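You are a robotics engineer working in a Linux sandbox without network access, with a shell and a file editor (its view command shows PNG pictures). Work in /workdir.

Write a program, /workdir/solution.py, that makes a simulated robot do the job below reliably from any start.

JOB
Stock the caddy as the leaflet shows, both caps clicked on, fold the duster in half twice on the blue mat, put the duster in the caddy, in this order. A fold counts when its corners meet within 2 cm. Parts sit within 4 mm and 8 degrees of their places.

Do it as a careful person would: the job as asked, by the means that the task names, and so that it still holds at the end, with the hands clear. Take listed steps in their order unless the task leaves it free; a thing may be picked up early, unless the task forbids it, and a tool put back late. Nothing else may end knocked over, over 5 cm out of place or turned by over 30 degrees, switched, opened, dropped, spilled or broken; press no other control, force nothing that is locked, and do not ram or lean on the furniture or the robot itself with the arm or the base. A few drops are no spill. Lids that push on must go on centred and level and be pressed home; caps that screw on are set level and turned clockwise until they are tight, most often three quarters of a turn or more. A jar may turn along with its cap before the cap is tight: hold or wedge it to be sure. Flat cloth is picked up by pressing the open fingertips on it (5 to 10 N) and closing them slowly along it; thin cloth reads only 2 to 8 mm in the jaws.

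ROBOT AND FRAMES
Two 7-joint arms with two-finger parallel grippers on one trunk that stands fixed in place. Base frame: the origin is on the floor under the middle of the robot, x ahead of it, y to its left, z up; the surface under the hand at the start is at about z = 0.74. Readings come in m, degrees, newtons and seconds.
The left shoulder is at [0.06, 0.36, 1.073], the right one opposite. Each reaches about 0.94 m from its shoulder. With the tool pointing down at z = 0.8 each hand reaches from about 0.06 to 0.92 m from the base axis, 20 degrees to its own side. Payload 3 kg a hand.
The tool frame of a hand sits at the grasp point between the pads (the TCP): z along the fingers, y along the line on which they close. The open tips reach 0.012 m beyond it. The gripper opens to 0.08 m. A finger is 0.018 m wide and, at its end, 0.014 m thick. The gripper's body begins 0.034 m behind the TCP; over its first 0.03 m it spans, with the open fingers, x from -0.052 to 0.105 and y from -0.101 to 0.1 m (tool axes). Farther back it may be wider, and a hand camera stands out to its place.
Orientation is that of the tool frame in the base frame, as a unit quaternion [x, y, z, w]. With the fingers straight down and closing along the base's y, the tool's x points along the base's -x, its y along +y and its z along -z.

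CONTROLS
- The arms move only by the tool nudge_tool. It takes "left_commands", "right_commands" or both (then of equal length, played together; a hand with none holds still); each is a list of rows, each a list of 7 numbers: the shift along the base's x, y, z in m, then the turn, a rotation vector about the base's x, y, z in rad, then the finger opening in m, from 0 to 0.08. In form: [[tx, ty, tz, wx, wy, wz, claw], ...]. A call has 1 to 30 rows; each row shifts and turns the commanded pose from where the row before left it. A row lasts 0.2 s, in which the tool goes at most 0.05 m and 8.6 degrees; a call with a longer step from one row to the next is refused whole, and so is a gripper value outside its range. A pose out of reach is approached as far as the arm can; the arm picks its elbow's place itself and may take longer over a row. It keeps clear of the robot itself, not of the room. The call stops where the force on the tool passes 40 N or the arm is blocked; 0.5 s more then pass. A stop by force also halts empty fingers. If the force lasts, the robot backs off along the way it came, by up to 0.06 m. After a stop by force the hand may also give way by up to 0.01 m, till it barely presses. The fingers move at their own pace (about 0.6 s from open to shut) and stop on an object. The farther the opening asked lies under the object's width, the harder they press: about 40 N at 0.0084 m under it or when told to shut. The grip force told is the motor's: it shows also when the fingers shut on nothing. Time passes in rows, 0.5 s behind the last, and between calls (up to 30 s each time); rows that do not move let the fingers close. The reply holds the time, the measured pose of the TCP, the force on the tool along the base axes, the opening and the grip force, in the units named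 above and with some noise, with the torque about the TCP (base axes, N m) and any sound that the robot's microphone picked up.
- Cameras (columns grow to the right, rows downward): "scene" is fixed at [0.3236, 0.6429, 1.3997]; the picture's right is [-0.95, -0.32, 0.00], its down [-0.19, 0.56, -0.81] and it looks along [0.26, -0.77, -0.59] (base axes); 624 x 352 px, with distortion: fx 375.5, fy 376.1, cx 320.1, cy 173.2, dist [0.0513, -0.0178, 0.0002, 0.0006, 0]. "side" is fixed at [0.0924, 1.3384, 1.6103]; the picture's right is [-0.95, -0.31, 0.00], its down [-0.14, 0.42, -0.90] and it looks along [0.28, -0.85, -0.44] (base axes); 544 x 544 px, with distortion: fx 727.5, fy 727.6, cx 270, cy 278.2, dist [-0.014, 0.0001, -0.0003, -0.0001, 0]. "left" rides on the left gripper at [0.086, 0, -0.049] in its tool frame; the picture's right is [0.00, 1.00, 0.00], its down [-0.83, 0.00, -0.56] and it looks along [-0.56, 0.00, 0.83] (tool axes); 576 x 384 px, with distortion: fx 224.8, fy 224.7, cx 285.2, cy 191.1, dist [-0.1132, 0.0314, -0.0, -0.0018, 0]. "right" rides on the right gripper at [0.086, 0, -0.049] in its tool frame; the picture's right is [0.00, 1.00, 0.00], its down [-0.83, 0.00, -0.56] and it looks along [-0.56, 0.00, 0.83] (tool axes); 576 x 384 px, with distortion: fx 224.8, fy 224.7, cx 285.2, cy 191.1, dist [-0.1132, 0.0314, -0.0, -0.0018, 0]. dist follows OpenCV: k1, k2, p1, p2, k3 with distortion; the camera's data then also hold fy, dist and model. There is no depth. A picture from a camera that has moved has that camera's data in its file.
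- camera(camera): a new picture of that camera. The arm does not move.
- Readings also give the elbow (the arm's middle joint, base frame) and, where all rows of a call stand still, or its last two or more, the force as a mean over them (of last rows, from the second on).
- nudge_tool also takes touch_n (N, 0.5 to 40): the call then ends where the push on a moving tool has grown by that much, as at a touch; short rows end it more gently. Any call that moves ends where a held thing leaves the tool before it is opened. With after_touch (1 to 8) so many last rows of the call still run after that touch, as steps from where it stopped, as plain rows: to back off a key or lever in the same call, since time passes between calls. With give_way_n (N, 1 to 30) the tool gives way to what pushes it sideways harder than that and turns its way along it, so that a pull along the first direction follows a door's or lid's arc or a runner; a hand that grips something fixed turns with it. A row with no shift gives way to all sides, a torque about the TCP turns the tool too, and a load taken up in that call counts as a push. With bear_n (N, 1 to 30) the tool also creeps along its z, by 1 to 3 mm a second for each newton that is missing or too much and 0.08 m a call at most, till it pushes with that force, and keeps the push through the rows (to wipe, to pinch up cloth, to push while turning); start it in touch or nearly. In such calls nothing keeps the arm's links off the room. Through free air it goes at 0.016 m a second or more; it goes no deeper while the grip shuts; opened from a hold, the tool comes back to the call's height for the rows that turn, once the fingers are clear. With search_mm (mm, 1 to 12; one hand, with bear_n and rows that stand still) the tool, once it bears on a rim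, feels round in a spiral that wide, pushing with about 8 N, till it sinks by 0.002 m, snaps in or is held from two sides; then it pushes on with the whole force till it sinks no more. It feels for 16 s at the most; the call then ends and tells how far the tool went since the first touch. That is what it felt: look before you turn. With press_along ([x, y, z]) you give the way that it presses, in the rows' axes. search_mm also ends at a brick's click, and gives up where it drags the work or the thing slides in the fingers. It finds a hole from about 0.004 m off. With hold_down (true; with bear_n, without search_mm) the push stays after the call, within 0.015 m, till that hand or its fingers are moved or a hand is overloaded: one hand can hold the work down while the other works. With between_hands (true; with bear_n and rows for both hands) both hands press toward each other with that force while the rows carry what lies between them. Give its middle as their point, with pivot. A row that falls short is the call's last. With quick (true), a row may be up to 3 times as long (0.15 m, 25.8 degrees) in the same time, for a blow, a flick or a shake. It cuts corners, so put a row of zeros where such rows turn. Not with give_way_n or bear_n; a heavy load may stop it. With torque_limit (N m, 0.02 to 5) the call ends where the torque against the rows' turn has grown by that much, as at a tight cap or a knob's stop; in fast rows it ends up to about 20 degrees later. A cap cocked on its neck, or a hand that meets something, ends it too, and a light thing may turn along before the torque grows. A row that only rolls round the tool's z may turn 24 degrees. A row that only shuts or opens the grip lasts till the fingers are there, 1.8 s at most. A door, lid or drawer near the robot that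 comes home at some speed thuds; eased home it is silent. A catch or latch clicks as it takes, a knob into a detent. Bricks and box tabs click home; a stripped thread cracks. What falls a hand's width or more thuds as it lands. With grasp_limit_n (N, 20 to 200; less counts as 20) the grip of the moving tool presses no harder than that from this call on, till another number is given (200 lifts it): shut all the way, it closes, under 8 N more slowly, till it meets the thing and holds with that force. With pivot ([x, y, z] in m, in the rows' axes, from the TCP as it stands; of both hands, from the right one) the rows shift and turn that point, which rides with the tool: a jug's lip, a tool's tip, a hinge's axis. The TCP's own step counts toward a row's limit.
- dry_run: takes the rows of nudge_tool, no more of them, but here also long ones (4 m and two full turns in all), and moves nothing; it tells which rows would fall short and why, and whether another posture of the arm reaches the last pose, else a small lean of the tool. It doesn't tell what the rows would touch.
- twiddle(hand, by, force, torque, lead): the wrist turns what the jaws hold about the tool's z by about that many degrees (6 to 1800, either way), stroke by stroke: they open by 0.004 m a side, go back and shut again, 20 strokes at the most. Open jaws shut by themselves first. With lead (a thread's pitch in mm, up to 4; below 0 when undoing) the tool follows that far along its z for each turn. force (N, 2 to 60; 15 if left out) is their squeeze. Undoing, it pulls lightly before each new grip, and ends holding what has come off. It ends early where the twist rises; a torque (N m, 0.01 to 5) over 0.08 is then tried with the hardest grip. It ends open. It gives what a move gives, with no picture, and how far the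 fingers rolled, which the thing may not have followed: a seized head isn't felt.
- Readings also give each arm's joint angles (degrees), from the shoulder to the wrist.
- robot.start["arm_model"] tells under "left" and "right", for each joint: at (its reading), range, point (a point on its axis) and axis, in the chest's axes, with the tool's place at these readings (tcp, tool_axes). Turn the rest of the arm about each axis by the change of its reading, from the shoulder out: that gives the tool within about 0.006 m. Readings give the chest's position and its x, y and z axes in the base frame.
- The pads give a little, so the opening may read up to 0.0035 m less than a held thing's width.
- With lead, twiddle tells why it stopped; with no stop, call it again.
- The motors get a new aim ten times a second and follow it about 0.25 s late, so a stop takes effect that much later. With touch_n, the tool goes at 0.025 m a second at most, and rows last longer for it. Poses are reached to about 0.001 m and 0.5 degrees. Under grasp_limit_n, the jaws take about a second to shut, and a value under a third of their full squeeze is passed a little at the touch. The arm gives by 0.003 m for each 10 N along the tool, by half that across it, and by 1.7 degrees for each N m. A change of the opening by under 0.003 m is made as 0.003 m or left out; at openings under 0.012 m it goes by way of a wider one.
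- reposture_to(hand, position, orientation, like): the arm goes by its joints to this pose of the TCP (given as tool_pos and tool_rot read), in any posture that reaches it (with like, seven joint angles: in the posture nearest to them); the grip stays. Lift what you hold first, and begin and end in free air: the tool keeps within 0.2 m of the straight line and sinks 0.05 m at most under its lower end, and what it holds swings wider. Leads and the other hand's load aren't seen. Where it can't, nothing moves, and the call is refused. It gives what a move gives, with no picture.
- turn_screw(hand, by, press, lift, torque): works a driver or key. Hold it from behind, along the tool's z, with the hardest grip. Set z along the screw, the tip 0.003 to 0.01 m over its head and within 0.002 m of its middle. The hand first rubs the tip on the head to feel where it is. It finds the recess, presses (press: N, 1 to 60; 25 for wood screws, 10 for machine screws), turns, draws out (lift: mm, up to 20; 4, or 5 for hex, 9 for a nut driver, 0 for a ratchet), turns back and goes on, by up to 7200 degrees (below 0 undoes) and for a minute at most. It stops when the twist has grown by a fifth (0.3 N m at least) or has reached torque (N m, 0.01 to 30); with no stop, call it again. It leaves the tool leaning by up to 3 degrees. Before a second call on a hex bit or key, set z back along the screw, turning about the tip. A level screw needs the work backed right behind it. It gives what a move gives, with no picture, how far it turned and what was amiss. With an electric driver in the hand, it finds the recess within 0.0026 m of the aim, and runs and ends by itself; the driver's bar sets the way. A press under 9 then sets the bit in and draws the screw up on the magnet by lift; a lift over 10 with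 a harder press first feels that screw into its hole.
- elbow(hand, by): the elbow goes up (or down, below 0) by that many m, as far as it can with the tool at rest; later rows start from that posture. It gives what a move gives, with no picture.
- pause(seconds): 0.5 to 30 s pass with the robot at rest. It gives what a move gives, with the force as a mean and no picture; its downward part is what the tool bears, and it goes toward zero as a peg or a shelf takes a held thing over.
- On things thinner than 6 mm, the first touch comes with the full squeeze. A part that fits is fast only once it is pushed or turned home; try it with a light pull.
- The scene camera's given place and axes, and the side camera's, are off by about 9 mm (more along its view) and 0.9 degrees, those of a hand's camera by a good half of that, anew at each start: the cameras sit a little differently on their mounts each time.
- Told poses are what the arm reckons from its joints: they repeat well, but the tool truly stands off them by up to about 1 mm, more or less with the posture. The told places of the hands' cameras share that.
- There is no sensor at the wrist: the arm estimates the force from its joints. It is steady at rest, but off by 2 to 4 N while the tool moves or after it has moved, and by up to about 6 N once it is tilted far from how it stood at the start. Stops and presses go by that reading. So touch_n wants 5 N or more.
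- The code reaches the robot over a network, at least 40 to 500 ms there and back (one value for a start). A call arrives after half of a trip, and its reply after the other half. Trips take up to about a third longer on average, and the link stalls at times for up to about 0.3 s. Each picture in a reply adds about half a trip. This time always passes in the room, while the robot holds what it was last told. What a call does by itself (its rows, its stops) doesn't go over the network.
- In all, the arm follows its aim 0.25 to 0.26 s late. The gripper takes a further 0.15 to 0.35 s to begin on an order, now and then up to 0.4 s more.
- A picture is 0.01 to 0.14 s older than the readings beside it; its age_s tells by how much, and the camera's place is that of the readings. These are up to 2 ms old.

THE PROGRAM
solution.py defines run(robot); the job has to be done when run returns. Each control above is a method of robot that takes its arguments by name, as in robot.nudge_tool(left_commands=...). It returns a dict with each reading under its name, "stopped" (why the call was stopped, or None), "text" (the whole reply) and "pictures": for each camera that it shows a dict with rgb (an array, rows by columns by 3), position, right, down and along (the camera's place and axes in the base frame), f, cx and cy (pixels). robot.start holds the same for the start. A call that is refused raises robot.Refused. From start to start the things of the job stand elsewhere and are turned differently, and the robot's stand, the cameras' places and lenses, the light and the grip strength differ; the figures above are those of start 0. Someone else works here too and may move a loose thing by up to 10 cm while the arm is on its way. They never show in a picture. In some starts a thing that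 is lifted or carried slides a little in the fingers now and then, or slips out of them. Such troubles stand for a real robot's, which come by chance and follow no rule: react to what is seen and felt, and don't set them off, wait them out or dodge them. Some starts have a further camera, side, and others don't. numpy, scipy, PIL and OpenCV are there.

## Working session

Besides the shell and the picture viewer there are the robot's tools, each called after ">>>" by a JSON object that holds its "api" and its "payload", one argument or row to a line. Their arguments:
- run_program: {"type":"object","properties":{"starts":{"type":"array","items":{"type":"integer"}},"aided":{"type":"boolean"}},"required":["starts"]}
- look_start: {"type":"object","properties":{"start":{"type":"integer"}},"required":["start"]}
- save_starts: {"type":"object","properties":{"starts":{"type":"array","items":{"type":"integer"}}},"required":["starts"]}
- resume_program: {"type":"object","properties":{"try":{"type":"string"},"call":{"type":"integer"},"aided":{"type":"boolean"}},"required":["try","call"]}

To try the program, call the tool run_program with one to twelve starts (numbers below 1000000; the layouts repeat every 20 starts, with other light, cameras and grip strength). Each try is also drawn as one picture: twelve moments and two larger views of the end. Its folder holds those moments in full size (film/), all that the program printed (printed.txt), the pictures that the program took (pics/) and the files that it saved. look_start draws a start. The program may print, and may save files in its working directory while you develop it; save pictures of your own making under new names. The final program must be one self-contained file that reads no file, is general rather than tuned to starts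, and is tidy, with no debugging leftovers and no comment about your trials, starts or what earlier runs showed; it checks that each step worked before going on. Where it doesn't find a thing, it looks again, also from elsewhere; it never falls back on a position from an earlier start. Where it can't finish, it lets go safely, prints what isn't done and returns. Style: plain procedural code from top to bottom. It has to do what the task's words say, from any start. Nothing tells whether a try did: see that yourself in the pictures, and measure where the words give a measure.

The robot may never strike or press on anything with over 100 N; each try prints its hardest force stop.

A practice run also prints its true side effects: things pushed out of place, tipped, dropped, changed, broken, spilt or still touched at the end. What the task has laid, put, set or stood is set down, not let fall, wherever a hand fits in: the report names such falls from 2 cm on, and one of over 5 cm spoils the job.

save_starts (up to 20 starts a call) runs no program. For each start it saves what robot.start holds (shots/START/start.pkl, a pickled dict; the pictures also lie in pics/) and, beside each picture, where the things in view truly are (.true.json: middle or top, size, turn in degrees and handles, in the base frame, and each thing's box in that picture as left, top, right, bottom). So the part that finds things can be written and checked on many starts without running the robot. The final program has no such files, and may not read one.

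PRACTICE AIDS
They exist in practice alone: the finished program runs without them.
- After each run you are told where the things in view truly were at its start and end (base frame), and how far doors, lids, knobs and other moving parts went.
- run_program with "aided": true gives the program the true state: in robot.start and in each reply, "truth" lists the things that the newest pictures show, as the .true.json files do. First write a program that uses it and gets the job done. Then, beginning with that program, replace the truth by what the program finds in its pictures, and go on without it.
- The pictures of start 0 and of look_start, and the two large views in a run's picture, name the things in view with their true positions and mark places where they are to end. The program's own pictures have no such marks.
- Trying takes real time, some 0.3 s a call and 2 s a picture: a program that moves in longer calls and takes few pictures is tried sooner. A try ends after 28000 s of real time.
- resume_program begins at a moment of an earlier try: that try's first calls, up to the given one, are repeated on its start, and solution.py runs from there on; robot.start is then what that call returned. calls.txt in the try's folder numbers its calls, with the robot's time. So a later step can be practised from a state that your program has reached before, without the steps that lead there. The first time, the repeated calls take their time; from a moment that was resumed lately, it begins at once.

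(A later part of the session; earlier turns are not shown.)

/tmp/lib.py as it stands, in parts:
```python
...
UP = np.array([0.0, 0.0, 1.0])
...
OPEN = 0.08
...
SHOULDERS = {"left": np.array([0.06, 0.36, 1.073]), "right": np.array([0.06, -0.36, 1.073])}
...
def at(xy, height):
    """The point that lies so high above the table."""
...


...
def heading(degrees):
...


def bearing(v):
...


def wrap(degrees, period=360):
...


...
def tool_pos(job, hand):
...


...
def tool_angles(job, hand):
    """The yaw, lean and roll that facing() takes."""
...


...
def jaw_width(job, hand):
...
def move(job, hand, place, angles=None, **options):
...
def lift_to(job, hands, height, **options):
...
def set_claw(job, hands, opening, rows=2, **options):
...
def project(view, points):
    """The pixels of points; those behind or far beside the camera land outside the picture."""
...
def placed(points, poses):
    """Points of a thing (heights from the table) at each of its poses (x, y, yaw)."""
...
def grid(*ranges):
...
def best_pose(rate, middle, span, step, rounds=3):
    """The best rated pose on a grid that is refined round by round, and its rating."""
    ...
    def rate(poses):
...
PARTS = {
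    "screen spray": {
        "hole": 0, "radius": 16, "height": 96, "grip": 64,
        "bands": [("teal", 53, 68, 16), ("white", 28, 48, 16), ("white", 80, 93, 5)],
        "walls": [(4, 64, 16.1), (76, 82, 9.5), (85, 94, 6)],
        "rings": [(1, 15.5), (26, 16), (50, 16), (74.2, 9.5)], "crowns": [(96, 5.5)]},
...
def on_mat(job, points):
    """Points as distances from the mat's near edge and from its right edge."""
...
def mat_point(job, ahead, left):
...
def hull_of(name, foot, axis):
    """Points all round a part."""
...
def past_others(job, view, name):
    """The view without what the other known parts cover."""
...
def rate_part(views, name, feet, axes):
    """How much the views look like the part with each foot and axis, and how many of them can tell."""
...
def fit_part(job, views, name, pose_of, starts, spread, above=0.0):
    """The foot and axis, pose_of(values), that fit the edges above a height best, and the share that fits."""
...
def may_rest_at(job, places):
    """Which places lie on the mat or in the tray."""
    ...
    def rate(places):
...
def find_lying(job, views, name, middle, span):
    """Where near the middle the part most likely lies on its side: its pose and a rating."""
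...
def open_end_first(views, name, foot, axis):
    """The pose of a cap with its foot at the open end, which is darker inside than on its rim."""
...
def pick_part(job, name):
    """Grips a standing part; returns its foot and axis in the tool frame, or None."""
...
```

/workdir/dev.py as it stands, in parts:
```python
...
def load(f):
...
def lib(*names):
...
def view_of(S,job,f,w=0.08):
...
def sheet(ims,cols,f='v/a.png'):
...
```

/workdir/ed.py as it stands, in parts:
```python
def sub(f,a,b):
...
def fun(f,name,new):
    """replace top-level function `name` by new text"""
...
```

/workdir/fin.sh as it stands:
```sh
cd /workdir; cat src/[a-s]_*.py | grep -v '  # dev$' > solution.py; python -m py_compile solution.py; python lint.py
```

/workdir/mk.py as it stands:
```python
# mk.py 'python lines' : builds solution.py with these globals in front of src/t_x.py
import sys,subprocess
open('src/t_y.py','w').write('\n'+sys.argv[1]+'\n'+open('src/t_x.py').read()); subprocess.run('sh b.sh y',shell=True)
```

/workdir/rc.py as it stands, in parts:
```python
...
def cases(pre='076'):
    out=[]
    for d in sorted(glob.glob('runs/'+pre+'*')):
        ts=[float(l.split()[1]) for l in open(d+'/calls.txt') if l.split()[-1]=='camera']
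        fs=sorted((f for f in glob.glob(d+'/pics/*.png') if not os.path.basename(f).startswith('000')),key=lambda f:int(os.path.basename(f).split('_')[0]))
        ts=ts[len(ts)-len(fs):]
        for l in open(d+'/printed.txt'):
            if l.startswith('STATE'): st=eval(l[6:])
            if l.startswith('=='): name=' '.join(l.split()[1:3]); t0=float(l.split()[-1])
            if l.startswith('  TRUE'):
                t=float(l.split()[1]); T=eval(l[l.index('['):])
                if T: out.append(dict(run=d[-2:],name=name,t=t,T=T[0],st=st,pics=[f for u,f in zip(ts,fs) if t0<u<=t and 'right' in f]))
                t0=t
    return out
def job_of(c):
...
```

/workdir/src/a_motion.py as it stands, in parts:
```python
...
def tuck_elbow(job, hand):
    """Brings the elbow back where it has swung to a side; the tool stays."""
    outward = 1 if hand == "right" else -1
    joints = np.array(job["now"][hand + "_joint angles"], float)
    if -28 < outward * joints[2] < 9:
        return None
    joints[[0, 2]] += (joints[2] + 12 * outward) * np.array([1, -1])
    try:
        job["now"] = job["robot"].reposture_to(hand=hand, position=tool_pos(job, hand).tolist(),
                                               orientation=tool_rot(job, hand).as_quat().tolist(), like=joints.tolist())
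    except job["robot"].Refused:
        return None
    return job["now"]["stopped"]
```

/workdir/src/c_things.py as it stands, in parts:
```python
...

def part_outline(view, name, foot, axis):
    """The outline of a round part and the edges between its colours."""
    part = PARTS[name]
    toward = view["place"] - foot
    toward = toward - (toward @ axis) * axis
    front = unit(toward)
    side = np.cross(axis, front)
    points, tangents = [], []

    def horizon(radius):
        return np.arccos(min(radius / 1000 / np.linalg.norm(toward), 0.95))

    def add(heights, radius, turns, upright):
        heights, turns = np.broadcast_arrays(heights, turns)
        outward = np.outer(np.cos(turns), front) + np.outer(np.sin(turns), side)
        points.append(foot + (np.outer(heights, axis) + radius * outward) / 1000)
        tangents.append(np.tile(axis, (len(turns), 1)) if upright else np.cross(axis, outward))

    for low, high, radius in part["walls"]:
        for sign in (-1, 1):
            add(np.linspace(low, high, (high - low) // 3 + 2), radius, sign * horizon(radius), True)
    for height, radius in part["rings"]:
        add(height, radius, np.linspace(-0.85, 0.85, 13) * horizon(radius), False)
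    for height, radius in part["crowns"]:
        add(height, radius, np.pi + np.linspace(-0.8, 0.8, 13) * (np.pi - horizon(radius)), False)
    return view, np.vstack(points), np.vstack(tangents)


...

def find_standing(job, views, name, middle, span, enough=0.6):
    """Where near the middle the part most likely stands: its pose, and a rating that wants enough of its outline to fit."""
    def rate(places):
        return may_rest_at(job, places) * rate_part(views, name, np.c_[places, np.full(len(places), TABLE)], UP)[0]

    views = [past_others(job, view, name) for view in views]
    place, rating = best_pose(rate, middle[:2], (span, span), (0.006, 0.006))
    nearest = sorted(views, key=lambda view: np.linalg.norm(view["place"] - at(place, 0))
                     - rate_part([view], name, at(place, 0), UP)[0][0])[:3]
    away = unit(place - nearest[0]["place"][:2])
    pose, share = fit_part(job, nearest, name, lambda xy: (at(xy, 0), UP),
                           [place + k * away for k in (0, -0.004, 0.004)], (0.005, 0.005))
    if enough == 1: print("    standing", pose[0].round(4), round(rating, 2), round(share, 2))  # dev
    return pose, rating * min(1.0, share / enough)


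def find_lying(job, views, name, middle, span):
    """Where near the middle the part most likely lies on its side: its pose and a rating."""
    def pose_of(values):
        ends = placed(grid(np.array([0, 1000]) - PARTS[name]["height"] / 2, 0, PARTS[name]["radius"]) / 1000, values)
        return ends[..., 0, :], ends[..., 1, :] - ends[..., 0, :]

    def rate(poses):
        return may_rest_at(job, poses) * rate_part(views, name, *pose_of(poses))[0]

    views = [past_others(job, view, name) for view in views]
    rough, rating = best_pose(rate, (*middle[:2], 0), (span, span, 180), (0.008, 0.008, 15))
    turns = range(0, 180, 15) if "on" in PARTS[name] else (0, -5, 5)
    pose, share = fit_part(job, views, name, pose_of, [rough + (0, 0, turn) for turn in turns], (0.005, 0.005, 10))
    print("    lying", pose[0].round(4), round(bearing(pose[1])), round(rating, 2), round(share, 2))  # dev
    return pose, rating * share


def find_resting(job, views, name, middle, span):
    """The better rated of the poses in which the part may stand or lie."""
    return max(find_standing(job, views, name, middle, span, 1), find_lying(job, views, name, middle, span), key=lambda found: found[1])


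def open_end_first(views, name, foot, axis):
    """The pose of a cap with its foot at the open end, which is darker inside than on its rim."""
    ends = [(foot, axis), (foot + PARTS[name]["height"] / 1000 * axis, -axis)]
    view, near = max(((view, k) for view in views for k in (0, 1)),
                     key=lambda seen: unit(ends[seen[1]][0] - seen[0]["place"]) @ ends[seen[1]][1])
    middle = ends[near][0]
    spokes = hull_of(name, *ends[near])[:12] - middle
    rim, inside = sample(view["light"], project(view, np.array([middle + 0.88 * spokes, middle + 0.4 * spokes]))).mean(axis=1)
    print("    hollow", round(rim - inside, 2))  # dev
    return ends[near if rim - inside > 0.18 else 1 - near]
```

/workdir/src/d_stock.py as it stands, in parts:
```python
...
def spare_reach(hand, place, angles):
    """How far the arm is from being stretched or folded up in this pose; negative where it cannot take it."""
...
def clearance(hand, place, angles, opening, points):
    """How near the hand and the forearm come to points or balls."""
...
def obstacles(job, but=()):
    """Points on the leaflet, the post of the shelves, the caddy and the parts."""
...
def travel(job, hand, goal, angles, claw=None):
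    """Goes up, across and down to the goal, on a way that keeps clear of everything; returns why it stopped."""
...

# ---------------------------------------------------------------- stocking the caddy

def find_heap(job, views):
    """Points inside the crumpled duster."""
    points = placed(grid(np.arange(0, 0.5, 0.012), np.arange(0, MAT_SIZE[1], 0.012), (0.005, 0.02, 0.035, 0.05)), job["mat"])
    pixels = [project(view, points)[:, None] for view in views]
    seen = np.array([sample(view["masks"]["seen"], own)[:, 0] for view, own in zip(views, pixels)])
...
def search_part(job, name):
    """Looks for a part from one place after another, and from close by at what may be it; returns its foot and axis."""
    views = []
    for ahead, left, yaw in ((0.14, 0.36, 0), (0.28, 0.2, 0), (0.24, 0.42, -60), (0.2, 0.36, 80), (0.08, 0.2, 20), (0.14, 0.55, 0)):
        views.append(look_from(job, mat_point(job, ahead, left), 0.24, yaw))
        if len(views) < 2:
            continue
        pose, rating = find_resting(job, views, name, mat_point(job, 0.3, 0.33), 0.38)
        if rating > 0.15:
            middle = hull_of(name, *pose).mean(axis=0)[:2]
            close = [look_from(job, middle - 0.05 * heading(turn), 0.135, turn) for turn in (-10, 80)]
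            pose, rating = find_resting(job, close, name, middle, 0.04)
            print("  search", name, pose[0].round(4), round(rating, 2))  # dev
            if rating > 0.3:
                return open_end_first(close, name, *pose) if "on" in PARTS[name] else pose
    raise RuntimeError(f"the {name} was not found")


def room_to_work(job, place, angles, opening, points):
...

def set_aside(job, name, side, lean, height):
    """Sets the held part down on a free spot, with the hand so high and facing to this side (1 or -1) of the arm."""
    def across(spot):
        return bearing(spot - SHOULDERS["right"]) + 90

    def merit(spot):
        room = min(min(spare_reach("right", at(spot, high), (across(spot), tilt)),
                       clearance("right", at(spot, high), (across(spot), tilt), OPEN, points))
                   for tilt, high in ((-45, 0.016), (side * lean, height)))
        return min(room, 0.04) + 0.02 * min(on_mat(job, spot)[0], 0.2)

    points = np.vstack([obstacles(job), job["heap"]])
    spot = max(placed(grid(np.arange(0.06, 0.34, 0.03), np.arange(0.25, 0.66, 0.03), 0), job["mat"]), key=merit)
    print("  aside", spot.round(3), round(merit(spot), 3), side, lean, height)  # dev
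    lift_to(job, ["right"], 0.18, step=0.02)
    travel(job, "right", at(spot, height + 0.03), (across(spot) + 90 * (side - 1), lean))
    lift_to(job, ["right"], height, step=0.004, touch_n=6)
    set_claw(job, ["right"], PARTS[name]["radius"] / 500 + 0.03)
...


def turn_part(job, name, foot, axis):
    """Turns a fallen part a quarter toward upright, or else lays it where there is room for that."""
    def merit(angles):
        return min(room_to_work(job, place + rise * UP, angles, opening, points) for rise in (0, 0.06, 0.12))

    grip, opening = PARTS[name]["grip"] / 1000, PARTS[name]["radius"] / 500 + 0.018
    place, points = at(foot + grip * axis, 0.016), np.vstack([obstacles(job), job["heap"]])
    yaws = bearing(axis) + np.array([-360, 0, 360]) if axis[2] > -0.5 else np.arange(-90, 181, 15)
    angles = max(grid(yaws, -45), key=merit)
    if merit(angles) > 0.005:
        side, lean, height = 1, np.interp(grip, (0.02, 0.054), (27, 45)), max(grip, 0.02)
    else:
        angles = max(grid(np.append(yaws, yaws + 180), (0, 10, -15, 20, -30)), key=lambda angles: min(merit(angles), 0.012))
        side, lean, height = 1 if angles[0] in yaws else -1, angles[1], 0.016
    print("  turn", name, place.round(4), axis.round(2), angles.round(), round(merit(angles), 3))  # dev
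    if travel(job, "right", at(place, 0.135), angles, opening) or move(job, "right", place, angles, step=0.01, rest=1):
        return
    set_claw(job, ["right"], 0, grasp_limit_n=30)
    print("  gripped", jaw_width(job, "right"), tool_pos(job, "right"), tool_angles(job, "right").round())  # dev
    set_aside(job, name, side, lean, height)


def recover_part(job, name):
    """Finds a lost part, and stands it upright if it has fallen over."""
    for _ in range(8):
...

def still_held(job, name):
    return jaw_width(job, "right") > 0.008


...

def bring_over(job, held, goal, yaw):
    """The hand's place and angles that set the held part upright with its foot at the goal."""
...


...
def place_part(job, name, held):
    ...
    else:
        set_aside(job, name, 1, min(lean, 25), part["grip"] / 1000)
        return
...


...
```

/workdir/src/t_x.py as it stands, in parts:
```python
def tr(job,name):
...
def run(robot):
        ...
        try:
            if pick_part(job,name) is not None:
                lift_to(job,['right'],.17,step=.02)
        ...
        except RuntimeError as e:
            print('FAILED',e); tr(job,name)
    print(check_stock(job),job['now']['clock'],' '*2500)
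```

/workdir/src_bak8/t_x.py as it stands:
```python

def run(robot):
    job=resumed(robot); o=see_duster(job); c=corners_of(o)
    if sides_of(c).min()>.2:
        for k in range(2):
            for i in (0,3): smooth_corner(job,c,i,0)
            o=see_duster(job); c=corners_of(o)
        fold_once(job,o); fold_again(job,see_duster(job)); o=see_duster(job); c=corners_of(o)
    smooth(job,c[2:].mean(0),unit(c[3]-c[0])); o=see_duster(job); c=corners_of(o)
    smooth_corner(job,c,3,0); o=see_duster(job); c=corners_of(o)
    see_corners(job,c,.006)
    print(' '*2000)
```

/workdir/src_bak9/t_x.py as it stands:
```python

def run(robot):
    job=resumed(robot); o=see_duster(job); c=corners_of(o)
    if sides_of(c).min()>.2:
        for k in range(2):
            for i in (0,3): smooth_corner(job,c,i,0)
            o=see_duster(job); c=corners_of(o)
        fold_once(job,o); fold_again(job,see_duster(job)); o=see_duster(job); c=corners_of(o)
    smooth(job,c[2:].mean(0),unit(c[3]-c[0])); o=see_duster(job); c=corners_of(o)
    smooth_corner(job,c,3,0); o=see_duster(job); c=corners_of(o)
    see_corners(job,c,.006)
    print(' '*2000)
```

```bash
cd /workdir && python - <<'E'
s=open('rc.py').read()
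s=s.replace("t=float(l.split()[1]); T=","t=next(sc); T=").replace("        for l in open(d+'/printed.txt'):","        sc=iter([u for u,f in zip(ts,fs) if 'scene' in f])\n        for l in open(d+'/printed.txt'):")
open('rc.py','w').write(s)
from ed import *
sub('c','''    part = PARTS[name]
    toward = view["place"] - foot
''','''    part = PARTS[name]
    if "on" in part and (view["place"] - foot) @ axis < 0:
        foot, axis = reversed_pose(name, foot, axis)
    toward = view["place"] - foot
''')
sub('c','''def part_outline(view, name, foot, axis):
    """The outline of a round part and the edges between its colours."""''','''def reversed_pose(name, foot, axis):
    return foot + PARTS[name]["height"] / 1000 * axis, -axis


def part_outline(view, name, foot, axis):
    """The outline of a round part and the edges between its colours; a cap's is the same from either end."""''')
sub('c','ends = [(foot, axis), (foot + PARTS[name]["height"] / 1000 * axis, -axis)]','ends = [(foot, axis), reversed_pose(name, foot, axis)]')
sub('c','''    rough, rating = best_pose(rate, (*middle[:2], 0), (span, span, 180), (0.008, 0.008, 15))
    turns = range(0, 180, 15) if "on" in PARTS[name] else (0, -5, 5)
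    pose, share = fit_part(job, views, name, pose_of, [rough + (0, 0, turn) for turn in turns], (0.005, 0.005, 10))
    print("    lying", pose[0].round(4), round(bearing(pose[1])), round(rating, 2), round(share, 2))  # dev
    return pose, rating * share
''','''    steps, turns = np.arange(-span, span, 0.008), range(0, 180, 20) if "on" in PARTS[name] else (0, -5, 5)
    poses = (*middle[:2], 0) + grid(steps, steps, np.arange(0, 360, 15))
    ratings, found = rate(poses), []
    while not found or len(found) < 12 and ratings.max() > max(rating for _, rating in found):
        rough, rating = best_pose(rate, poses[ratings.argmax()], (0.009, 0.009, 18), (0.003, 0.003, 6), 2)
        pose, share = fit_part(job, views, name, pose_of, [rough + (0, 0, turn) for turn in turns], (0.005, 0.005, 10))
        found.append((pose, rating * share ** 2))
        if found[-1][1] >= max(f[1] for f in found): note = pose[0].round(4), round(bearing(pose[1])), round(rating, 2), round(share, 2)  # dev
        ratings[np.linalg.norm((poses - rough)[:, :2], axis=1) < max(PARTS[name]["height"] / 2000, 0.02)] = 0
    print("    lying", *note)  # dev
    return max(found, key=lambda fit: fit[1])
''')
sub('c','''def find_standing(job, views, name, middle, span, enough=0.6):
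    """Where near the middle the part most likely stands: its pose, and a rating that wants enough of its outline to fit."""''','''def match_standing(job, views, name, middle, span):
    """Where near the middle the part most likely stands: its pose, how its colours match and the share of its outline that fits."""''')
sub('c','''    if enough == 1: print("    standing", pose[0].round(4), round(rating, 2), round(share, 2))  # dev
    return pose, rating * min(1.0, share / enough)
''','''    return pose, rating, share


def find_standing(job, views, name, middle, span):
    """The pose of a part that is known to stand, and a rating."""
    pose, rating, share = match_standing(job, views, name, middle, span)
    return pose, rating * min(1.0, share / 0.6)
''')
fun('c','find_resting','''
def find_resting(job, views, name, middle, span):
    """The pose of a part that may stand or lie, and a rating."""
    pose, rating, share = match_standing(job, views, name, middle, span)
    print("    standing", pose[0].round(4), round(rating, 2), round(share, 2))  # dev
    return max((pose, rating * share ** 2), find_lying(job, views, name, middle, span), key=lambda fit: fit[1])
''')
E
cat > t11.py <<'E'
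from rc import *
import io,contextlib,time,multiprocessing as mp
S=lib()
def one(c):
    if c['T']['centre'][2]<.7: return ''
    job=job_of(c); C=np.array(c['T']['centre']); P=[(load(f)['position'],f) for f in c['pics']]
    far=[f for p,f in P if p[2]>1.0]; close=[f for p,f in P if .92<p[2]<.93 and np.linalg.norm((p-C)[:2])<.2][-2:]
    out=f"{c['run']} {c['name'][:9]} {c['t']:.0f} t{c['T'].get('tilt',0)}"; t=time.time()
    def err(pose): return round(1000*np.linalg.norm((S.hull_of(c['name'],*pose).mean(0)-C)[:2]))
    if len(far)>6: far=far[-2:]
    with contextlib.redirect_stdout(io.StringIO()) as B:
        V=[view_of(S,job,f,.06) for f in far]
        for n in range(2,len(V)+1):
            pose,r=S.find_resting(job,V[:n],c['name'],S.mat_point(job,.3,.33),.38); out+=f' {err(pose)}:{r:.2f}'
            if err(pose)<15 and r>.1: break
        if len(close)==2:
            V=[view_of(S,job,f,.06) for f in close]; pose,r=S.find_resting(job,V,c['name'],C+.011,.04)
            L=B.getvalue().strip().split('\n')[-2:]; out+=f" | {err(pose)}:{r:.2f} z{pose[1][2]:.0f} "+' '.join('/'.join(l.split()[-2:]) for l in L)
            if 'cap' in c['name']: S.open_end_first(V,c['name'],*pose); out+=' o'+B.getvalue().split()[-1]
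    return out.replace('0.','.')+f' {time.time()-t:.0f}s'
cv2.setNumThreads(1)
with mp.Pool(4) as p: print('\n'.join(filter(None,p.map(one,cases(),1))))
E
nproc; python t11.py
```

```text
2
21 swab tube 256 t90 1:.77 | 18:.47 z0 .31/.46 .9/.72 8s
21 swab tube 303 t90 17:.23 | 16:.46 z0 .4/.44 .91/.71 8s
21 swab tube 354 t90 1:.49 | 16:.48 z0 .4/.45 .92/.72 8s
21 tube cap 511 t180 64:.22 1:.15 | 0:.36 z1 .72/.71 .66/.52 o1.92 59s
21 tube cap 574 t90 1:.25 | 1:.81 z0 .7/.39 .89/.95 o.08 20s
21 tube cap 898 t180 1:.28 | 1:.35 z1 .7/.71 .67/.51 o1.43 24s
21 tube cap 965 t90 1:.27 | 1:.83 z0 .7/.41 .94/.94 o1.29 15s
21 tube cap 1295 t0 1:.21 | 0:.73 z1 .8/.96 .87/.58 o-.02 24s
21 dusting b 1334 t88 1:.38 | 1:.74 z0 .09/.44 .81/.96 7s
21 dusting b 1466 t90 0:.23 | 10:.13 z0 .11/.44 .56/.47 9s
21 key clean 1505 t90 1:.36 | 1:.47 z0 .33/.51 .6/.88 26s
21 key clean 1638 t90 348:.14 1:.47 51s
22 screen sp 79 t90 5:.06 | 1:.28 z0 .06/.29 .47/.77 42s
22 screen sp 205 t70 28:.11 37:.11 52:.10 52:.11 52:.08 | 28:.12 z0 .12/.36 .64/.43 332s
22 spray cap 757 t0 2:.37 | 1:.71 z1 .84/.92 .94/.57 o.04 36s
22 swab tube 787 t90 | 1:.83 z0 .42/.38 .84/.99 2s
22 swab tube 827 t90 17:.32 | 1:.68 z0 .31/.39 .78/.94 8s
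22 swab tube 858 t90 18:.30 | 1:.68 z0 .31/.42 .79/.93 8s
22 swab tube 887 t90 18:.31 | 1:.68 z0 .29/.39 .78/.94 8s
22 swab tube 918 t90 18:.29 | 1:.67 z0 .31/.41 .79/.92 10s
22 tube cap 1026 t180 6:.21 | 1:.29 z1 .71/.64 .51/.54 o1.5 47s
22 tube cap 1080 t180 603:.16 | 2:.32 z1 .73/.67 .63/.5 o1.74 41s
22 tube cap 1126 t180 0:.18 | 1:.34 z1 .75/.67 .5/.55 o1.32 35s
22 tube cap 1170 t90 2:.26 | 2:.59 z0 .57/.4 .79/.86 o1.25 22s
22 dusting b 1266 t88 2:.52 | 1:.62 z0 .16/.36 .78/.89 6s
22 dusting b 1310 t88 2:.77 | 2:.72 z0 .22/.41 .79/.96 6s
22 key clean 1409 t90 1:.45 | 2:.40 z0 .26/.23 .56/.85 8s
22 key clean 1446 t90 2:.50 | 2:.51 z0 .22/.34 .6/.93 7s
24 screen sp 84 t90 1:.40 | 1:.29 z0 .08/.25 .49/.77 9s
24 screen sp 135 t90 1:.14 | 0:.51 z0 .25/.34 .67/.87 29s
24 spray cap 300 t90 1:.27 | 1:.81 z0 .56/.36 .91/.95 o.76 13s
24 swab tube 430 t90 0:.45 | 1:.75 z0 .32/.49 .77/.99 7s
24 swab tube 483 t90 17:.12 | 17:.35 z0 .39/.4 .77/.67 9s
24 tube cap 620 t90 1:.34 | 1:.56 z0 .65/.45 .89/.79 o.11 14s
24 tube cap 674 t90 0:.30 | 1:.62 z0 .77/.39 .81/.87 o.12 28s
24 tube cap 775 t90 9:.21 | 1:.59 z0 .64/.44 .83/.84 o1.21 20s
24 tube cap 832 t90 1:.23 | 1:.64 z0 .78/.41 .79/.9 o.1 25s
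24 dusting b 1002 t88 23:.25 1:.30 | 0:.58 z0 .12/.35 .69/.92 15s
24 dusting b 1053 t88 1:.43 | 1:.63 z0 .12/.45 .8/.89 6s
24 dusting b 1106 t88 1:.43 | 0:.59 z0 .17/.38 .76/.88 6s
24 key clean 1319 t90 209:.06 125:.06 617:.07 367:.07 104:.07 | 61:.09 z0 .19/.3 .22/.65 182s
30 swab tube 209 t90 | 17:.47 z0 .32/.43 .79/.77 2s
30 swab tube 252 t90 18:.25 | 1:.63 z0 .35/.46 .88/.85 13s
30 swab tube 299 t91 18:.17 | 17:.41 z0 .38/.44 .83/.7 11s
30 dusting b 505 t88 1:.41 | 1:.59 z0 .25/.47 .74/.9 6s
30 dusting b 552 t88 1:.73 | 0:.73 z0 .18/.46 .78/.97 8s
30 key clean 646 t90 1:.42 | 2:.38 z0 .22/.35 .51/.86 18s
30 key clean 784 t90 17:.16 15:.14 15:.14 27:.16 31:.15 | 57:.14 z0 .33/.58 .41/.58 159s
```

```bash
cd /workdir && python - <<'E'
from rc import *
S=lib(); ims=[]
for c in cases():
    if (c['run'],round(c['t'])) in (('24',1319),('30',784)):
        job=job_of(c); C=np.array(c['T']['centre']); far=[f for f in c['pics'] if load(f)['position'][2]>1.0]
        for f in far:
            v=view_of(S,job,f,.06); uv=S.project(v,C); k=2; h=50
            M=np.array([[k,0,-k*(uv[0]-h)],[0,k,-k*(uv[1]-h)]],float)
            im=cv2.warpAffine(v['rgb'][:,:,::-1].copy(),M,(2*h*k,2*h*k),flags=cv2.INTER_CUBIC); im=np.clip(im*(235/max(1,np.percentile(im,99))),0,255).astype(np.uint8)
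            im=cv2.rotate(im,cv2.ROTATE_180)
            r=max(S.rate_part([v],c['name'],C-.04*np.append(S.heading(a),0),np.append(S.heading(a),0))[0][0] for a in range(0,360,5))
            cv2.putText(im,'%.2f'%r,(2,14),0,.5,(0,0,255)); ims.append(im)
sheet(ims,6)
E
```

```text
(no output)
```

View /workdir/v/a.png

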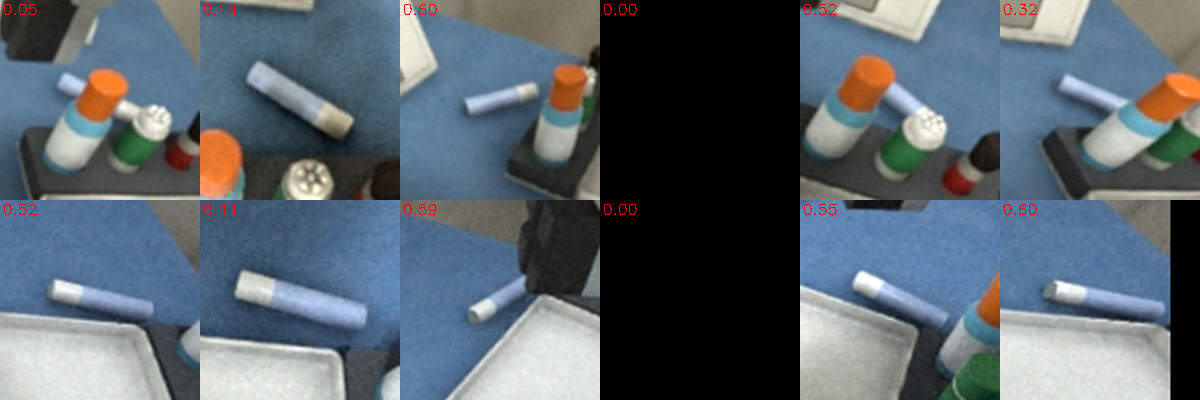

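```bash
cd /workdir && python - <<'E'
from ed import *
fun('c','find_lying','''
def find_lying(job, views, name, middle, span):
    """Where near the middle the part most likely lies on its side: its pose and a rating."""
    def pose_of(values):
        ends = placed(grid(np.array([0, 1000]) - np.mean(part["bands"][0][1:3]), 0, part["radius"]) / 1000, values)
        return ends[..., 0, :], ends[..., 1, :] - ends[..., 0, :]

    def rate(poses):
        return may_rest_at(job, poses) * rate_part(views, name, *pose_of(poses))[0]

    part, views = PARTS[name], [past_others(job, view, name) for view in views]
    steps, turns = np.arange(-span, span, 0.008), np.arange(0, 181, 20 if "on" in part else 180)
    poses = (*middle[:2], 0) + grid(steps, steps, np.arange(0, 360, 15))
    ratings, fits = rate(poses), []
    for _ in range(40 // len(turns)):
        coarse = poses[ratings.argmax()]
        rough, rating = best_pose(rate, coarse, (0.009, 0.009, 18), (0.003, 0.003, 6), 2)
        pose, share = fit_part(job, views, name, pose_of, [rough + (0, 0, turn) for turn in turns], (0.005, 0.005, 10))
        fits.append((pose, rating * share ** 2))
        if fits[-1][1] >= max(f[1] for f in fits): note = pose[0].round(4), round(bearing(pose[1])), round(rating, 2), round(share, 2)  # dev
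        ratings[np.all(np.abs(wrap(poses - coarse)) < (0.025, 0.025, 180 if "on" in part else 35), axis=1)] = 0
        if fits[-1][1] > 0.6 * ratings.max():
            break
    print("    lying", *note)  # dev
    return max(fits, key=lambda fit: fit[1])
''')
sub('d','if rating > 0.15:\n            middle','if rating > 0.05:\n            middle')
sub('d','if rating > 0.3:\n                return open','if rating > 0.22:\n                return open')
fun('d','set_aside','''
def set_aside(job, name, turn, lean, height):
    """Sets the held part down on a free spot, with the hand so high and its yaw turned by so much from across the arm."""
    def merit(spot, across):
        yaw = bearing(spot - SHOULDERS["right"]) + across
        poses = [(at(spot, height), (yaw + turn, lean))] + [(at(spot, LOW_GRIP), (yaw, -45))] * (height < 0.04)
        room = min(min(2 * spare_reach("right", *pose), clearance("right", *pose, OPEN, points)) for pose in poses)
        around = np.linalg.norm((points - spot)[:, :2], axis=1).min() - max(PARTS[name]["grip"] / 1000, 0.03)
        return min(room, around, 0.03) + 0.15 * min(on_mat(job, spot)[0], 0.16) - 5e-5 * abs(across - 90), spot, yaw + turn

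    points = np.vstack([obstacles(job), job["heap"]])
    spots = placed(grid(np.arange(0.07, 0.35, 0.03), np.arange(0.25, 0.65, 0.03), 0), job["mat"])
    _, spot, yaw = max((merit(spot, across) for spot in spots for across in (90, 120, 145)), key=lambda option: option[0])
    print("  aside", spot.round(3), round(_, 3), round(yaw), lean, height)  # dev
    lift_to(job, ["right"], height + 0.12, step=0.02)
    if still_held(job) and not travel(job, "right", at(spot, height + 0.03), (yaw, lean)) or still_held(job):
        lift_to(job, ["right"], height, step=0.004, touch_n=6)
    set_claw(job, ["right"], PARTS[name]["radius"] / 500 + 0.03)
    lift_to(job, ["right"], 0.135, step=0.02)
''')
sub('d','''    if still_held(job) and not travel(job, "right", at(spot, height + 0.03), (yaw, lean)) or still_held(job):
''','''    if still_held(job):
        travel(job, "right", at(spot, height + 0.03), (yaw, lean))
    if still_held(job):
''')
fun('d','turn_part','''
def turn_part(job, name, foot, axis):
    """Turns a fallen part a quarter toward upright, or else lays it where there is room for that."""
    def merit(angles):
        return min(room_to_work(job, place + rise * UP, angles, opening, points) for rise in (0, 0.06, 0.12))

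    grip, opening = PARTS[name]["grip"] / 1000, PARTS[name]["radius"] / 500 + 0.018
    place, points = at(foot + grip * axis, LOW_GRIP), np.vstack([obstacles(job), job["heap"]])
    upside_down = axis[2] < -0.5
    yaws = np.arange(-90, 181, 15) if upside_down else bearing(axis) + np.array([-360, 0, 360])
    angles = max(grid(yaws, -45), key=merit)
    if merit(angles) > 0.005:
        turn, height = 0, 0.03 if upside_down else max(grip, 0.02)
        lean = np.interp(height, (0.02, 0.054), (27, 45))          # as far as the camera stays off the table
    else:
        angles = max(grid(np.append(yaws, yaws + 180), (0, 10, -15, 20, -30)), key=lambda angles: min(merit(angles), 0.012))
        turn, height, lean = 0 if angles[0] in yaws else -180, LOW_GRIP, angles[1]
    print("  turn", name, place.round(4), axis.round(2), angles.round(), round(merit(angles), 3))  # dev
    if travel(job, "right", at(place, 0.135), angles, opening) or move(job, "right", place, angles, step=0.005, touch_n=10):
        return
    set_claw(job, ["right"], 0, grasp_limit_n=30)
    print("  gripped", jaw_width(job, "right"), tool_pos(job, "right"), tool_angles(job, "right").round())  # dev
    set_aside(job, name, turn, lean, height)
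''')
sub('d','''    if travel(job, "right", at(place, 0.135), angles, opening) or move(job, "right", place, angles, step=0.005, touch_n=10):
        return
    set_claw(job, ["right"], 0, grasp_limit_n=30)
    print("  gripped", jaw_width(job, "right"), tool_pos(job, "right"), tool_angles(job, "right").round())  # dev
    set_aside(job, name, turn, lean, height)
''','''    if not travel(job, "right", at(place, 0.135), angles, opening):
        move(job, "right", place, angles, step=0.005, touch_n=10)
    if np.linalg.norm(tool_pos(job, "right") - place) < 0.005:
        set_claw(job, ["right"], 0, grasp_limit_n=30)
        print("  gripped", jaw_width(job, "right"), tool_pos(job, "right"), tool_angles(job, "right").round())  # dev
        set_aside(job, name, turn, lean, height)
''')
sub('d','set_aside(job, name, 1, min(lean, 25), part["grip"] / 1000)','set_aside(job, name, 0, min(lean, 25), part["grip"] / 1000)')
sub('d','''stocking the caddy

''','''stocking the caddy

LOW_GRIP = 0.016                 # the height at which leaning fingers just clear the table


''')
s=open('src/d_stock.py').read().replace('still_held(job, name)','still_held(job)').replace('bring_over(job, held','bring_over(held'); open('src/d_stock.py','w').write(s)
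s=open('src/t_x.py').read().replace("print('FAILED',e); tr(job,name)","print('FAILED',e); tr(job,name); break"); open('src/t_x.py','w').write(s)
s=open('t11.py').read().replace("if c['T']['centre'][2]<.7: return ''","if c['T']['centre'][2]<.7 or not (c['name']=='swab tube' or round(c['t']) in (784,511,1080,79)): return ''"); open('t11.py','w').write(s)
E
sh fin.sh; python t11.py; python mk.py ""
```

```text
1861 lines, longest 143 , over 120: 65
21 swab tube 256 t90 1:.79 | 1:.79 z0 .31/.46 .9/.94 7s
21 swab tube 303 t90 1:.49 | 1:.79 z0 .4/.44 .91/.93 7s
21 swab tube 354 t90 1:.49 | 1:.78 z0 .4/.45 .93/.91 7s
21 tube cap 511 t180 64:.22 1:.15 | 0:.36 z1 .72/.71 .62/.55 o1.92 50s
22 screen sp 79 t90 1:.17 | 1:.28 z0 .06/.29 .47/.77 11s
22 swab tube 787 t90 | 1:.83 z0 .42/.38 .84/.99 3s
22 swab tube 827 t90 1:.46 | 1:.69 z0 .31/.39 .79/.94 7s
22 swab tube 858 t90 1:.46 | 1:.68 z0 .31/.42 .79/.93 6s
22 swab tube 887 t90 1:.46 | 1:.69 z0 .29/.39 .79/.94 6s
22 swab tube 918 t90 1:.46 | 1:.67 z0 .31/.41 .8/.92 6s
22 tube cap 1080 t180 603:.16 | 2:.32 z1 .73/.67 .53/.57 o1.74 24s
24 swab tube 430 t90 0:.45 | 1:.75 z0 .32/.49 .76/.99 6s
24 swab tube 483 t90 0:.23 | 0:.76 z0 .39/.4 .77/.99 6s
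30 swab tube 209 t90 | 1:.77 z0 .32/.43 .79/.99 2s
30 swab tube 252 t90 2:.39 | 1:.60 z0 .35/.46 .84/.85 6s
30 swab tube 299 t91 1:.33 | 1:.76 z0 .38/.44 .83/.96 7s
30 key clean 784 t90 1:.33 | 11:.13 z0 .33/.58 .5/.5 13s
```

>>> {"api": "run_program", "payload": {
  "starts": [22,24,38],
  "aided": true
}}

```text
start 22: the program ran to its end; ended at 276 s after 128 calls; force stops 0; side effects: none; picture: runs/077_start22/film.png
truly, at the start (base frame, m): screen spray middle [0.645, -0.112, 0.788], turned -2.0 degrees; swab tube middle [0.859, -0.442, 0.775], turned -165.0 degrees; dusting brush middle [0.79, -0.149, 0.777], turned -145.0 degrees; key cleaner middle [0.836, -0.268, 0.78], turned -106.0 degrees; spray cap middle [0.564, -0.124, 0.753], turned -67.0 degrees; tube cap middle [0.682, -0.165, 0.748], turned -146.0 degrees; duster middle [0.65, 0.013, 0.765], its own corners [[0.609, 0.004, 0.741], [0.631, -0.064, 0.741], [0.585, -0.053, 0.741], [0.716, 0.047, 0.741]], 18% lying open; blue mat top [0.847, -0.157, 0.74], turned -90.0 degrees; caddy top [0.631, -0.347, 0.744], turned -130.0 degrees; postal box lid flap middle [0.702, 0.3, 0.741], turned to 0.0 degrees (shut 90.0, open 0.0); caddy middle [0.655, -0.368, 0.752], turned -130.0 degrees; postal box right lid wing middle [0.59, 0.394, 0.741], turned to 0.0 degrees (shut 90.0, open 0.0); keyboard middle [0.39, -0.708, 1.044], turned -180.0 degrees; postal box lid middle [0.702, 0.397, 0.741], turned to 0.0 degrees (shut 90.0, open 0.0); postal box left lid wing middle [0.814, 0.394, 0.741], turned to 0.0 degrees (shut 90.0, open 0.0); postal box right back ear middle [0.58, 0.5, 0.741], turned to 0.0 degrees (shut 90.0, open 0.0)
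truly, at the end (base frame, m): screen spray middle [0.641, -0.145, 0.756], turned -7.0 degrees; swab tube middle [0.859, -0.442, 0.775], turned -165.0 degrees; dusting brush middle [0.79, -0.149, 0.777], turned -145.0 degrees; key cleaner middle [0.836, -0.268, 0.78], turned -106.0 degrees; spray cap middle [0.564, -0.124, 0.753], turned -67.0 degrees; tube cap middle [0.684, -0.165, 0.748], turned -146.0 degrees; duster middle [0.65, 0.013, 0.765], its own corners [[0.609, 0.004, 0.741], [0.631, -0.064, 0.741], [0.585, -0.053, 0.741], [0.716, 0.047, 0.741]], 18% lying open; blue mat top [0.847, -0.157, 0.74], turned -90.0 degrees; caddy top [0.631, -0.347, 0.744], turned -130.0 degrees; caddy middle [0.655, -0.368, 0.752], turned -130.0 degrees; postal box right lid wing middle [0.59, 0.394, 0.741], turned to 0.0 degrees (shut 90.0, open 0.0); postal box right back ear middle [0.58, 0.5, 0.741], turned to 0.0 degrees (shut 90.0, open 0.0); postal box lid middle [0.702, 0.397, 0.741], turned to 0.0 degrees (shut 90.0, open 0.0); postal box back wall middle [0.702, 0.499, 0.741], turned to -0.0 degrees (shut 90.0, open 0.0); postal box lid flap middle [0.702, 0.3, 0.741], turned to 0.0 degrees (shut 90.0, open 0.0); postal box right side middle [0.58, 0.607, 0.741], turned to 0.0 degrees (shut 90.0, open 0.0)
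truly, parts that move: postal box lid flap turns from 90 (shut) to 0 (open) degrees: 0 at the start, 0 to 0 on the way, 0 at the end; postal box right lid wing turns from 90 (shut) to 0 (open) degrees: 0 at the start, 0 to 0 on the way, 0 at the end; postal box lid turns from 90 (shut) to 0 (open) degrees: 0 at the start, 0 to 0 on the way, 0 at the end; postal box left lid wing turns from 90 (shut) to 0 (open) degrees: 0 at the start, 0 to 0 on the way, 0 at the end; postal box right back ear turns from 90 (shut) to 0 (open) degrees: 0 at the start, 0 to 0 on the way, 0 at the end; postal box back wall turns from 90 (shut) to 0 (open) degrees: -0 at the start, -0 to -0 on the way, -0 at the end; postal box right side turns from 90 (shut) to 0 (open) degrees: 0 at the start, 0 to 0 on the way, 0 at the end

start 24: the program ran to its end; ended at 305 s after 127 calls; force stops 0; side effects: none; picture: runs/077_start24/film.png
truly, at the start (base frame, m): screen spray middle [0.437, -0.24, 0.788], turned 23.0 degrees; swab tube middle [0.598, -0.274, 0.775], turned 95.0 degrees; dusting brush middle [0.524, -0.213, 0.777], turned 43.0 degrees; key cleaner middle [0.531, -0.341, 0.78], turned -100.0 degrees; spray cap middle [0.22, -0.231, 0.753], turned -96.0 degrees; tube cap middle [0.243, -0.134, 0.748], turned 131.0 degrees; duster middle [0.455, 0.002, 0.76], its own corners [[0.42, -0.008, 0.741], [0.476, -0.066, 0.741], [0.437, -0.082, 0.772], [0.509, 0.114, 0.742]], 24% lying open; blue mat top [0.547, -0.157, 0.74], turned -90.0 degrees; caddy top [0.342, -0.386, 0.744], turned -90.0 degrees; caddy middle [0.374, -0.386, 0.752], turned -90.0 degrees; caddy leaflet middle [0.755, -0.204, 0.873], turned -96.0 degrees
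truly, at the end (base frame, m): screen spray middle [0.437, -0.215, 0.756], turned -13.0 degrees; swab tube middle [0.598, -0.274, 0.775], turned 95.0 degrees; dusting brush middle [0.525, -0.213, 0.777], turned 46.0 degrees; key cleaner middle [0.531, -0.341, 0.78], turned -100.0 degrees; spray cap middle [0.22, -0.231, 0.753], turned -96.0 degrees; tube cap middle [0.243, -0.134, 0.748], turned 131.0 degrees; duster middle [0.455, 0.002, 0.76], its own corners [[0.42, -0.008, 0.741], [0.476, -0.066, 0.741], [0.437, -0.082, 0.772], [0.509, 0.114, 0.742]], 24% lying open; blue mat top [0.547, -0.157, 0.74], turned -90.0 degrees; caddy top [0.342, -0.386, 0.744], turned -90.0 degrees; caddy middle [0.374, -0.386, 0.752], turned -90.0 degrees; postal box lid middle [0.402, 0.397, 0.741], turned to 0.0 degrees (shut 90.0, open 0.0); postal box left lid wing middle [0.514, 0.394, 0.741], turned to 0.0 degrees (shut 90.0, open 0.0); postal box back wall middle [0.402, 0.499, 0.741], turned to -0.0 degrees (shut 90.0, open 0.0); postal box left back ear middle [0.524, 0.5, 0.741], turned to 0.0 degrees (shut 90.0, open 0.0); postal box lid flap middle [0.402, 0.3, 0.741], turned to 0.0 degrees (shut 90.0, open 0.0); postal box right lid wing middle [0.29, 0.394, 0.741], turned to 0.0 degrees (shut 90.0, open 0.0)
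truly, parts that move: postal box lid flap turns from 90 (shut) to 0 (open) degrees: 0 at the start, 0 to 0 on the way, 0 at the end; postal box lid turns from 90 (shut) to 0 (open) degrees: 0 at the start, 0 to 0 on the way, 0 at the end; postal box left lid wing turns from 90 (shut) to 0 (open) degrees: 0 at the start, 0 to 0 on the way, 0 at the end; postal box right lid wing turns from 90 (shut) to 0 (open) degrees: 0 at the start, 0 to 0 on the way, 0 at the end; postal box back wall turns from 90 (shut) to 0 (open) degrees: -0 at the start, -0 to -0 on the way, -0 at the end; postal box left back ear turns from 90 (shut) to 0 (open) degrees: 0 at the start, 0 to 0 on the way, 0 at the end

start 38: the program ran to its end; ended at 761 s after 261 calls; force stops 0; side effects: none; picture: runs/077_start38/film.png
truly, at the start (base frame, m): screen spray middle [0.743, -0.264, 0.788], turned -170.0 degrees; swab tube middle [0.763, -0.448, 0.775], turned -108.0 degrees; dusting brush middle [0.591, -0.168, 0.777], turned -122.0 degrees; key cleaner middle [0.696, -0.283, 0.78], turned -97.0 degrees; spray cap middle [0.721, -0.21, 0.753], turned 160.0 degrees; tube cap middle [0.647, -0.293, 0.748], turned 89.0 degrees; duster middle [0.587, -0.079, 0.761], its own corners [[0.547, -0.099, 0.741], [0.617, -0.145, 0.741], [0.564, -0.131, 0.805], [0.614, 0.044, 0.742]], 21% lying open; blue mat top [0.697, -0.207, 0.74], turned -90.0 degrees; caddy top [0.506, -0.36, 0.744], turned 178.0 degrees; caddy middle [0.505, -0.392, 0.752], turned 178.0 degrees; postal box lid flap middle [0.552, 0.25, 0.741], turned to 0.0 degrees (shut 90.0, open 0.0); keyboard middle [0.24, -0.758, 1.044], turned -180.0 degrees; caddy leaflet middle [0.89, -0.178, 0.873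], turned -90.0 degrees; postal box left lid wing middle [0.664, 0.344, 0.741], turned to 0.0 degrees (shut 90.0, open 0.0)
truly, at the end (base frame, m): screen spray middle [0.568, -0.486, 0.792], turned 41.0 degrees; swab tube middle [0.763, -0.448, 0.775], turned -108.0 degrees; dusting brush middle [0.591, -0.168, 0.777], turned -122.0 degrees; key cleaner middle [0.666, -0.351, 0.749], turned -56.0 degrees; spray cap middle [0.544, 0.071, 0.752], turned 72.0 degrees; tube cap middle [0.632, -0.294, 0.748], turned 83.0 degrees; duster middle [0.587, -0.079, 0.761], its own corners [[0.547, -0.099, 0.741], [0.617, -0.145, 0.741], [0.564, -0.131, 0.805], [0.614, 0.044, 0.742]], 21% lying open; blue mat top [0.697, -0.207, 0.74], turned -90.0 degrees; caddy top [0.506, -0.36, 0.744], turned 178.0 degrees; caddy middle [0.505, -0.392, 0.752], turned 178.0 degrees; postal box right lid wing middle [0.44, 0.344, 0.741], turned to 0.0 degrees (shut 90.0, open 0.0); postal box right back ear middle [0.43, 0.45, 0.741], turned to 0.0 degrees (shut 90.0, open 0.0); postal box lid middle [0.552, 0.347, 0.741], turned to 0.0 degrees (shut 90.0, open 0.0); postal box back wall middle [0.552, 0.449, 0.741], turned to -0.0 degrees (shut 90.0, open 0.0); postal box lid flap middle [0.552, 0.25, 0.741], turned to 0.0 degrees (shut 90.0, open 0.0); postal box right side middle [0.43, 0.557, 0.741], turned to 0.0 degrees (shut 90.0, open 0.0)
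truly, parts that move: postal box lid flap turns from 90 (shut) to 0 (open) degrees: 0 at the start, 0 to 0 on the way, 0 at the end; postal box left lid wing turns from 90 (shut) to 0 (open) degrees: 0 at the start, 0 to 0 on the way, 0 at the end; postal box right lid wing turns from 90 (shut) to 0 (open) degrees: 0 at the start, 0 to 0 on the way, 0 at the end; postal box right back ear turns from 90 (shut) to 0 (open) degrees: 0 at the start, 0 to 0 on the way, 0 at the end; postal box lid turns from 90 (shut) to 0 (open) degrees: 0 at the start, 0 to 0 on the way, 0 at the end; postal box back wall turns from 90 (shut) to 0 (open) degrees: -0 at the start, -0 to -0 on the way, -0 at the end; postal box right side turns from 90 (shut) to 0 (open) degrees: 0 at the start, 0 to 0 on the way, 0 at the end; postal box left back ear turns from 90 (shut) to 0 (open) degrees: 0 at the start, 0 to 0 on the way, 0 at the end
```

```bash
cd /workdir && python rl.py 077 5
```

```text
runs/077_start22
== screen spray 29.0
  (647 -98 756) s.25/.35 l.69/.85 h-97 T(641 -145 756) turn[83 -30]-9
  (647 -98 756) s.24/.4 l.69/.82 h-97 T(641 -145 756) turn[83 20]-9
  (647 -98 756) s.25/.34 l.7/.83 h-97 T(641 -145 756) turn[83 20]-9
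  (647 -98 756) s.24/.38 l.69/.85 h-97 T(641 -145 756) turn[83 20]-9
  (647 -98 756) s.25/.36 l.7/.86 h-97 T(641 -145 756) turn[83 -30]-9+++
  FAILED the screen spray has fallen over and cannot T(641 -145 756)
runs/077_start24
== screen spray 31.5
  (426 -261 756) s.05/.28 l.49/.79 h77 T(437 -215 756) turn[77 20]-9
  (426 -261 756) s.05/.28 l.49/.79 h77 T(437 -215 756) turn[77 20]-9
  (426 -261 756) s.05/.33 l.48/.78 h77 T(437 -215 756) turn[77 20]-9
  (427 -261 756) s.05/.29 l.48/.76 h77 T(437 -215 756) turn[77 20]-9
  (426 -261 756) s.05/.26 l.48/.77 h77 T(437 -215 756) turn[77 20]-9+++
  FAILED the screen spray has fallen over and cannot T(437 -215 756)
runs/077_start38
== screen spray 35.8
  (776 -266 756) s.31/.29 l.32/.9 h-140 T(738 -297 756) turn[40 -30]-9 w30 to(481 74)48
  (542 59 756) s.27/.3 l.62/.88 h166 T(495 71 755) turn[166 -45]10 w30 to(481 74)47
  (478 74 740) s.67/.85 l.44/.28 h162 seated
== spray cap 258.2 STOP290.3slip
  (700 -272 752) s.14/.31 l.28/.97 h-75 o0.91 T(704 -284 753) turn[-75 20]-17 w24 to(510 44)52
  (500 46 752) s.66/.52 l.95/.94 h-17 o0.19 T(513 42 752) turn[-17 0]32 w23 to(541 73)51
  (557 68 752) s.59/.44 l.97/.86 h162 o0.9 T(545 72 753) turn[-18 0]21 w24 to(541 73)51
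  (532 75 752) s.68/.52 l.97/.89 h-18 o0.18 T(544 71 752) turn[-18 0]21 w23 to(541 73)51
  (559 70 752) s.55/.45 l.95/.82 h162 o0.84 T(547 74 752) turn[-18 0]20 w24 to(541 73)51+++
  FAILED the spray cap has fallen over and cannot be T(544 71 752) seated
```

```bash
cd /workdir && python - <<'E'
from ed import *
sub('c','rim - inside > 0.18','rim - inside > 0.42')
fun('d','turn_part','''
def turn_part(job, name, foot, axis):
    """Turns a fallen part a quarter toward upright, or else lays it where there is room for that."""
    def room(option):
        places = [at(foot + option[0] * axis, LOW_GRIP + rise) for rise in (0, 0.06, 0.12)]
        return min(0.012, *(room_to_work(job, place, option[1:], opening, points) for place in places))

    grip, opening = PARTS[name]["grip"] / 1000, PARTS[name]["radius"] / 500 + 0.01
    points, upside_down = np.vstack([obstacles(job), job["heap"]]), axis[2] < -0.5
    yaws = np.arange(180, -91, -15) if upside_down else bearing(axis) + np.array([-360, 0, 360])
    best = max(grid(grip, yaws, -45), key=room)
    if room(best) > 0.005:
        turn, height = 0, 0.03 if upside_down else max(grip, 0.02)
        lean = np.interp(height, (0.02, 0.054), (27, 45))          # as far as the camera stays off the table
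    else:
        best = max(grid(grip * np.array([0.7, 1, 0.4, 0.15]), np.append(yaws, yaws + 180), (0, 10, -15, 20, -30)), key=room)
        turn, height, lean = 0 if best[1] in yaws else -180, LOW_GRIP, best[2]
    place = at(foot + best[0] * axis, LOW_GRIP)
    print("  turn", name, place.round(4), axis.round(2), best[1:].round(), round(room(best), 3))  # dev
    if not travel(job, "right", at(place, 0.135), best[1:], opening):
        move(job, "right", place, best[1:], step=0.005, touch_n=10)
    if np.linalg.norm(tool_pos(job, "right") - place) < 0.008:
        set_claw(job, ["right"], 0, grasp_limit_n=30)
        print("  gripped", jaw_width(job, "right"), tool_pos(job, "right"), tool_angles(job, "right").round())  # dev
        set_aside(job, name, turn, lean, height)
''')
s=open('src/t_x.py').read().replace("if pick_part(job,name) is not None:","if name in DROP and pick_part(job,name) is not None:"); open('src/t_x.py','w').write(s)
E
sh fin.sh; python mk.py "DROP=['screen spray','spray cap','tube cap']"
```

```text
1862 lines, longest 143 , over 120: 65
```

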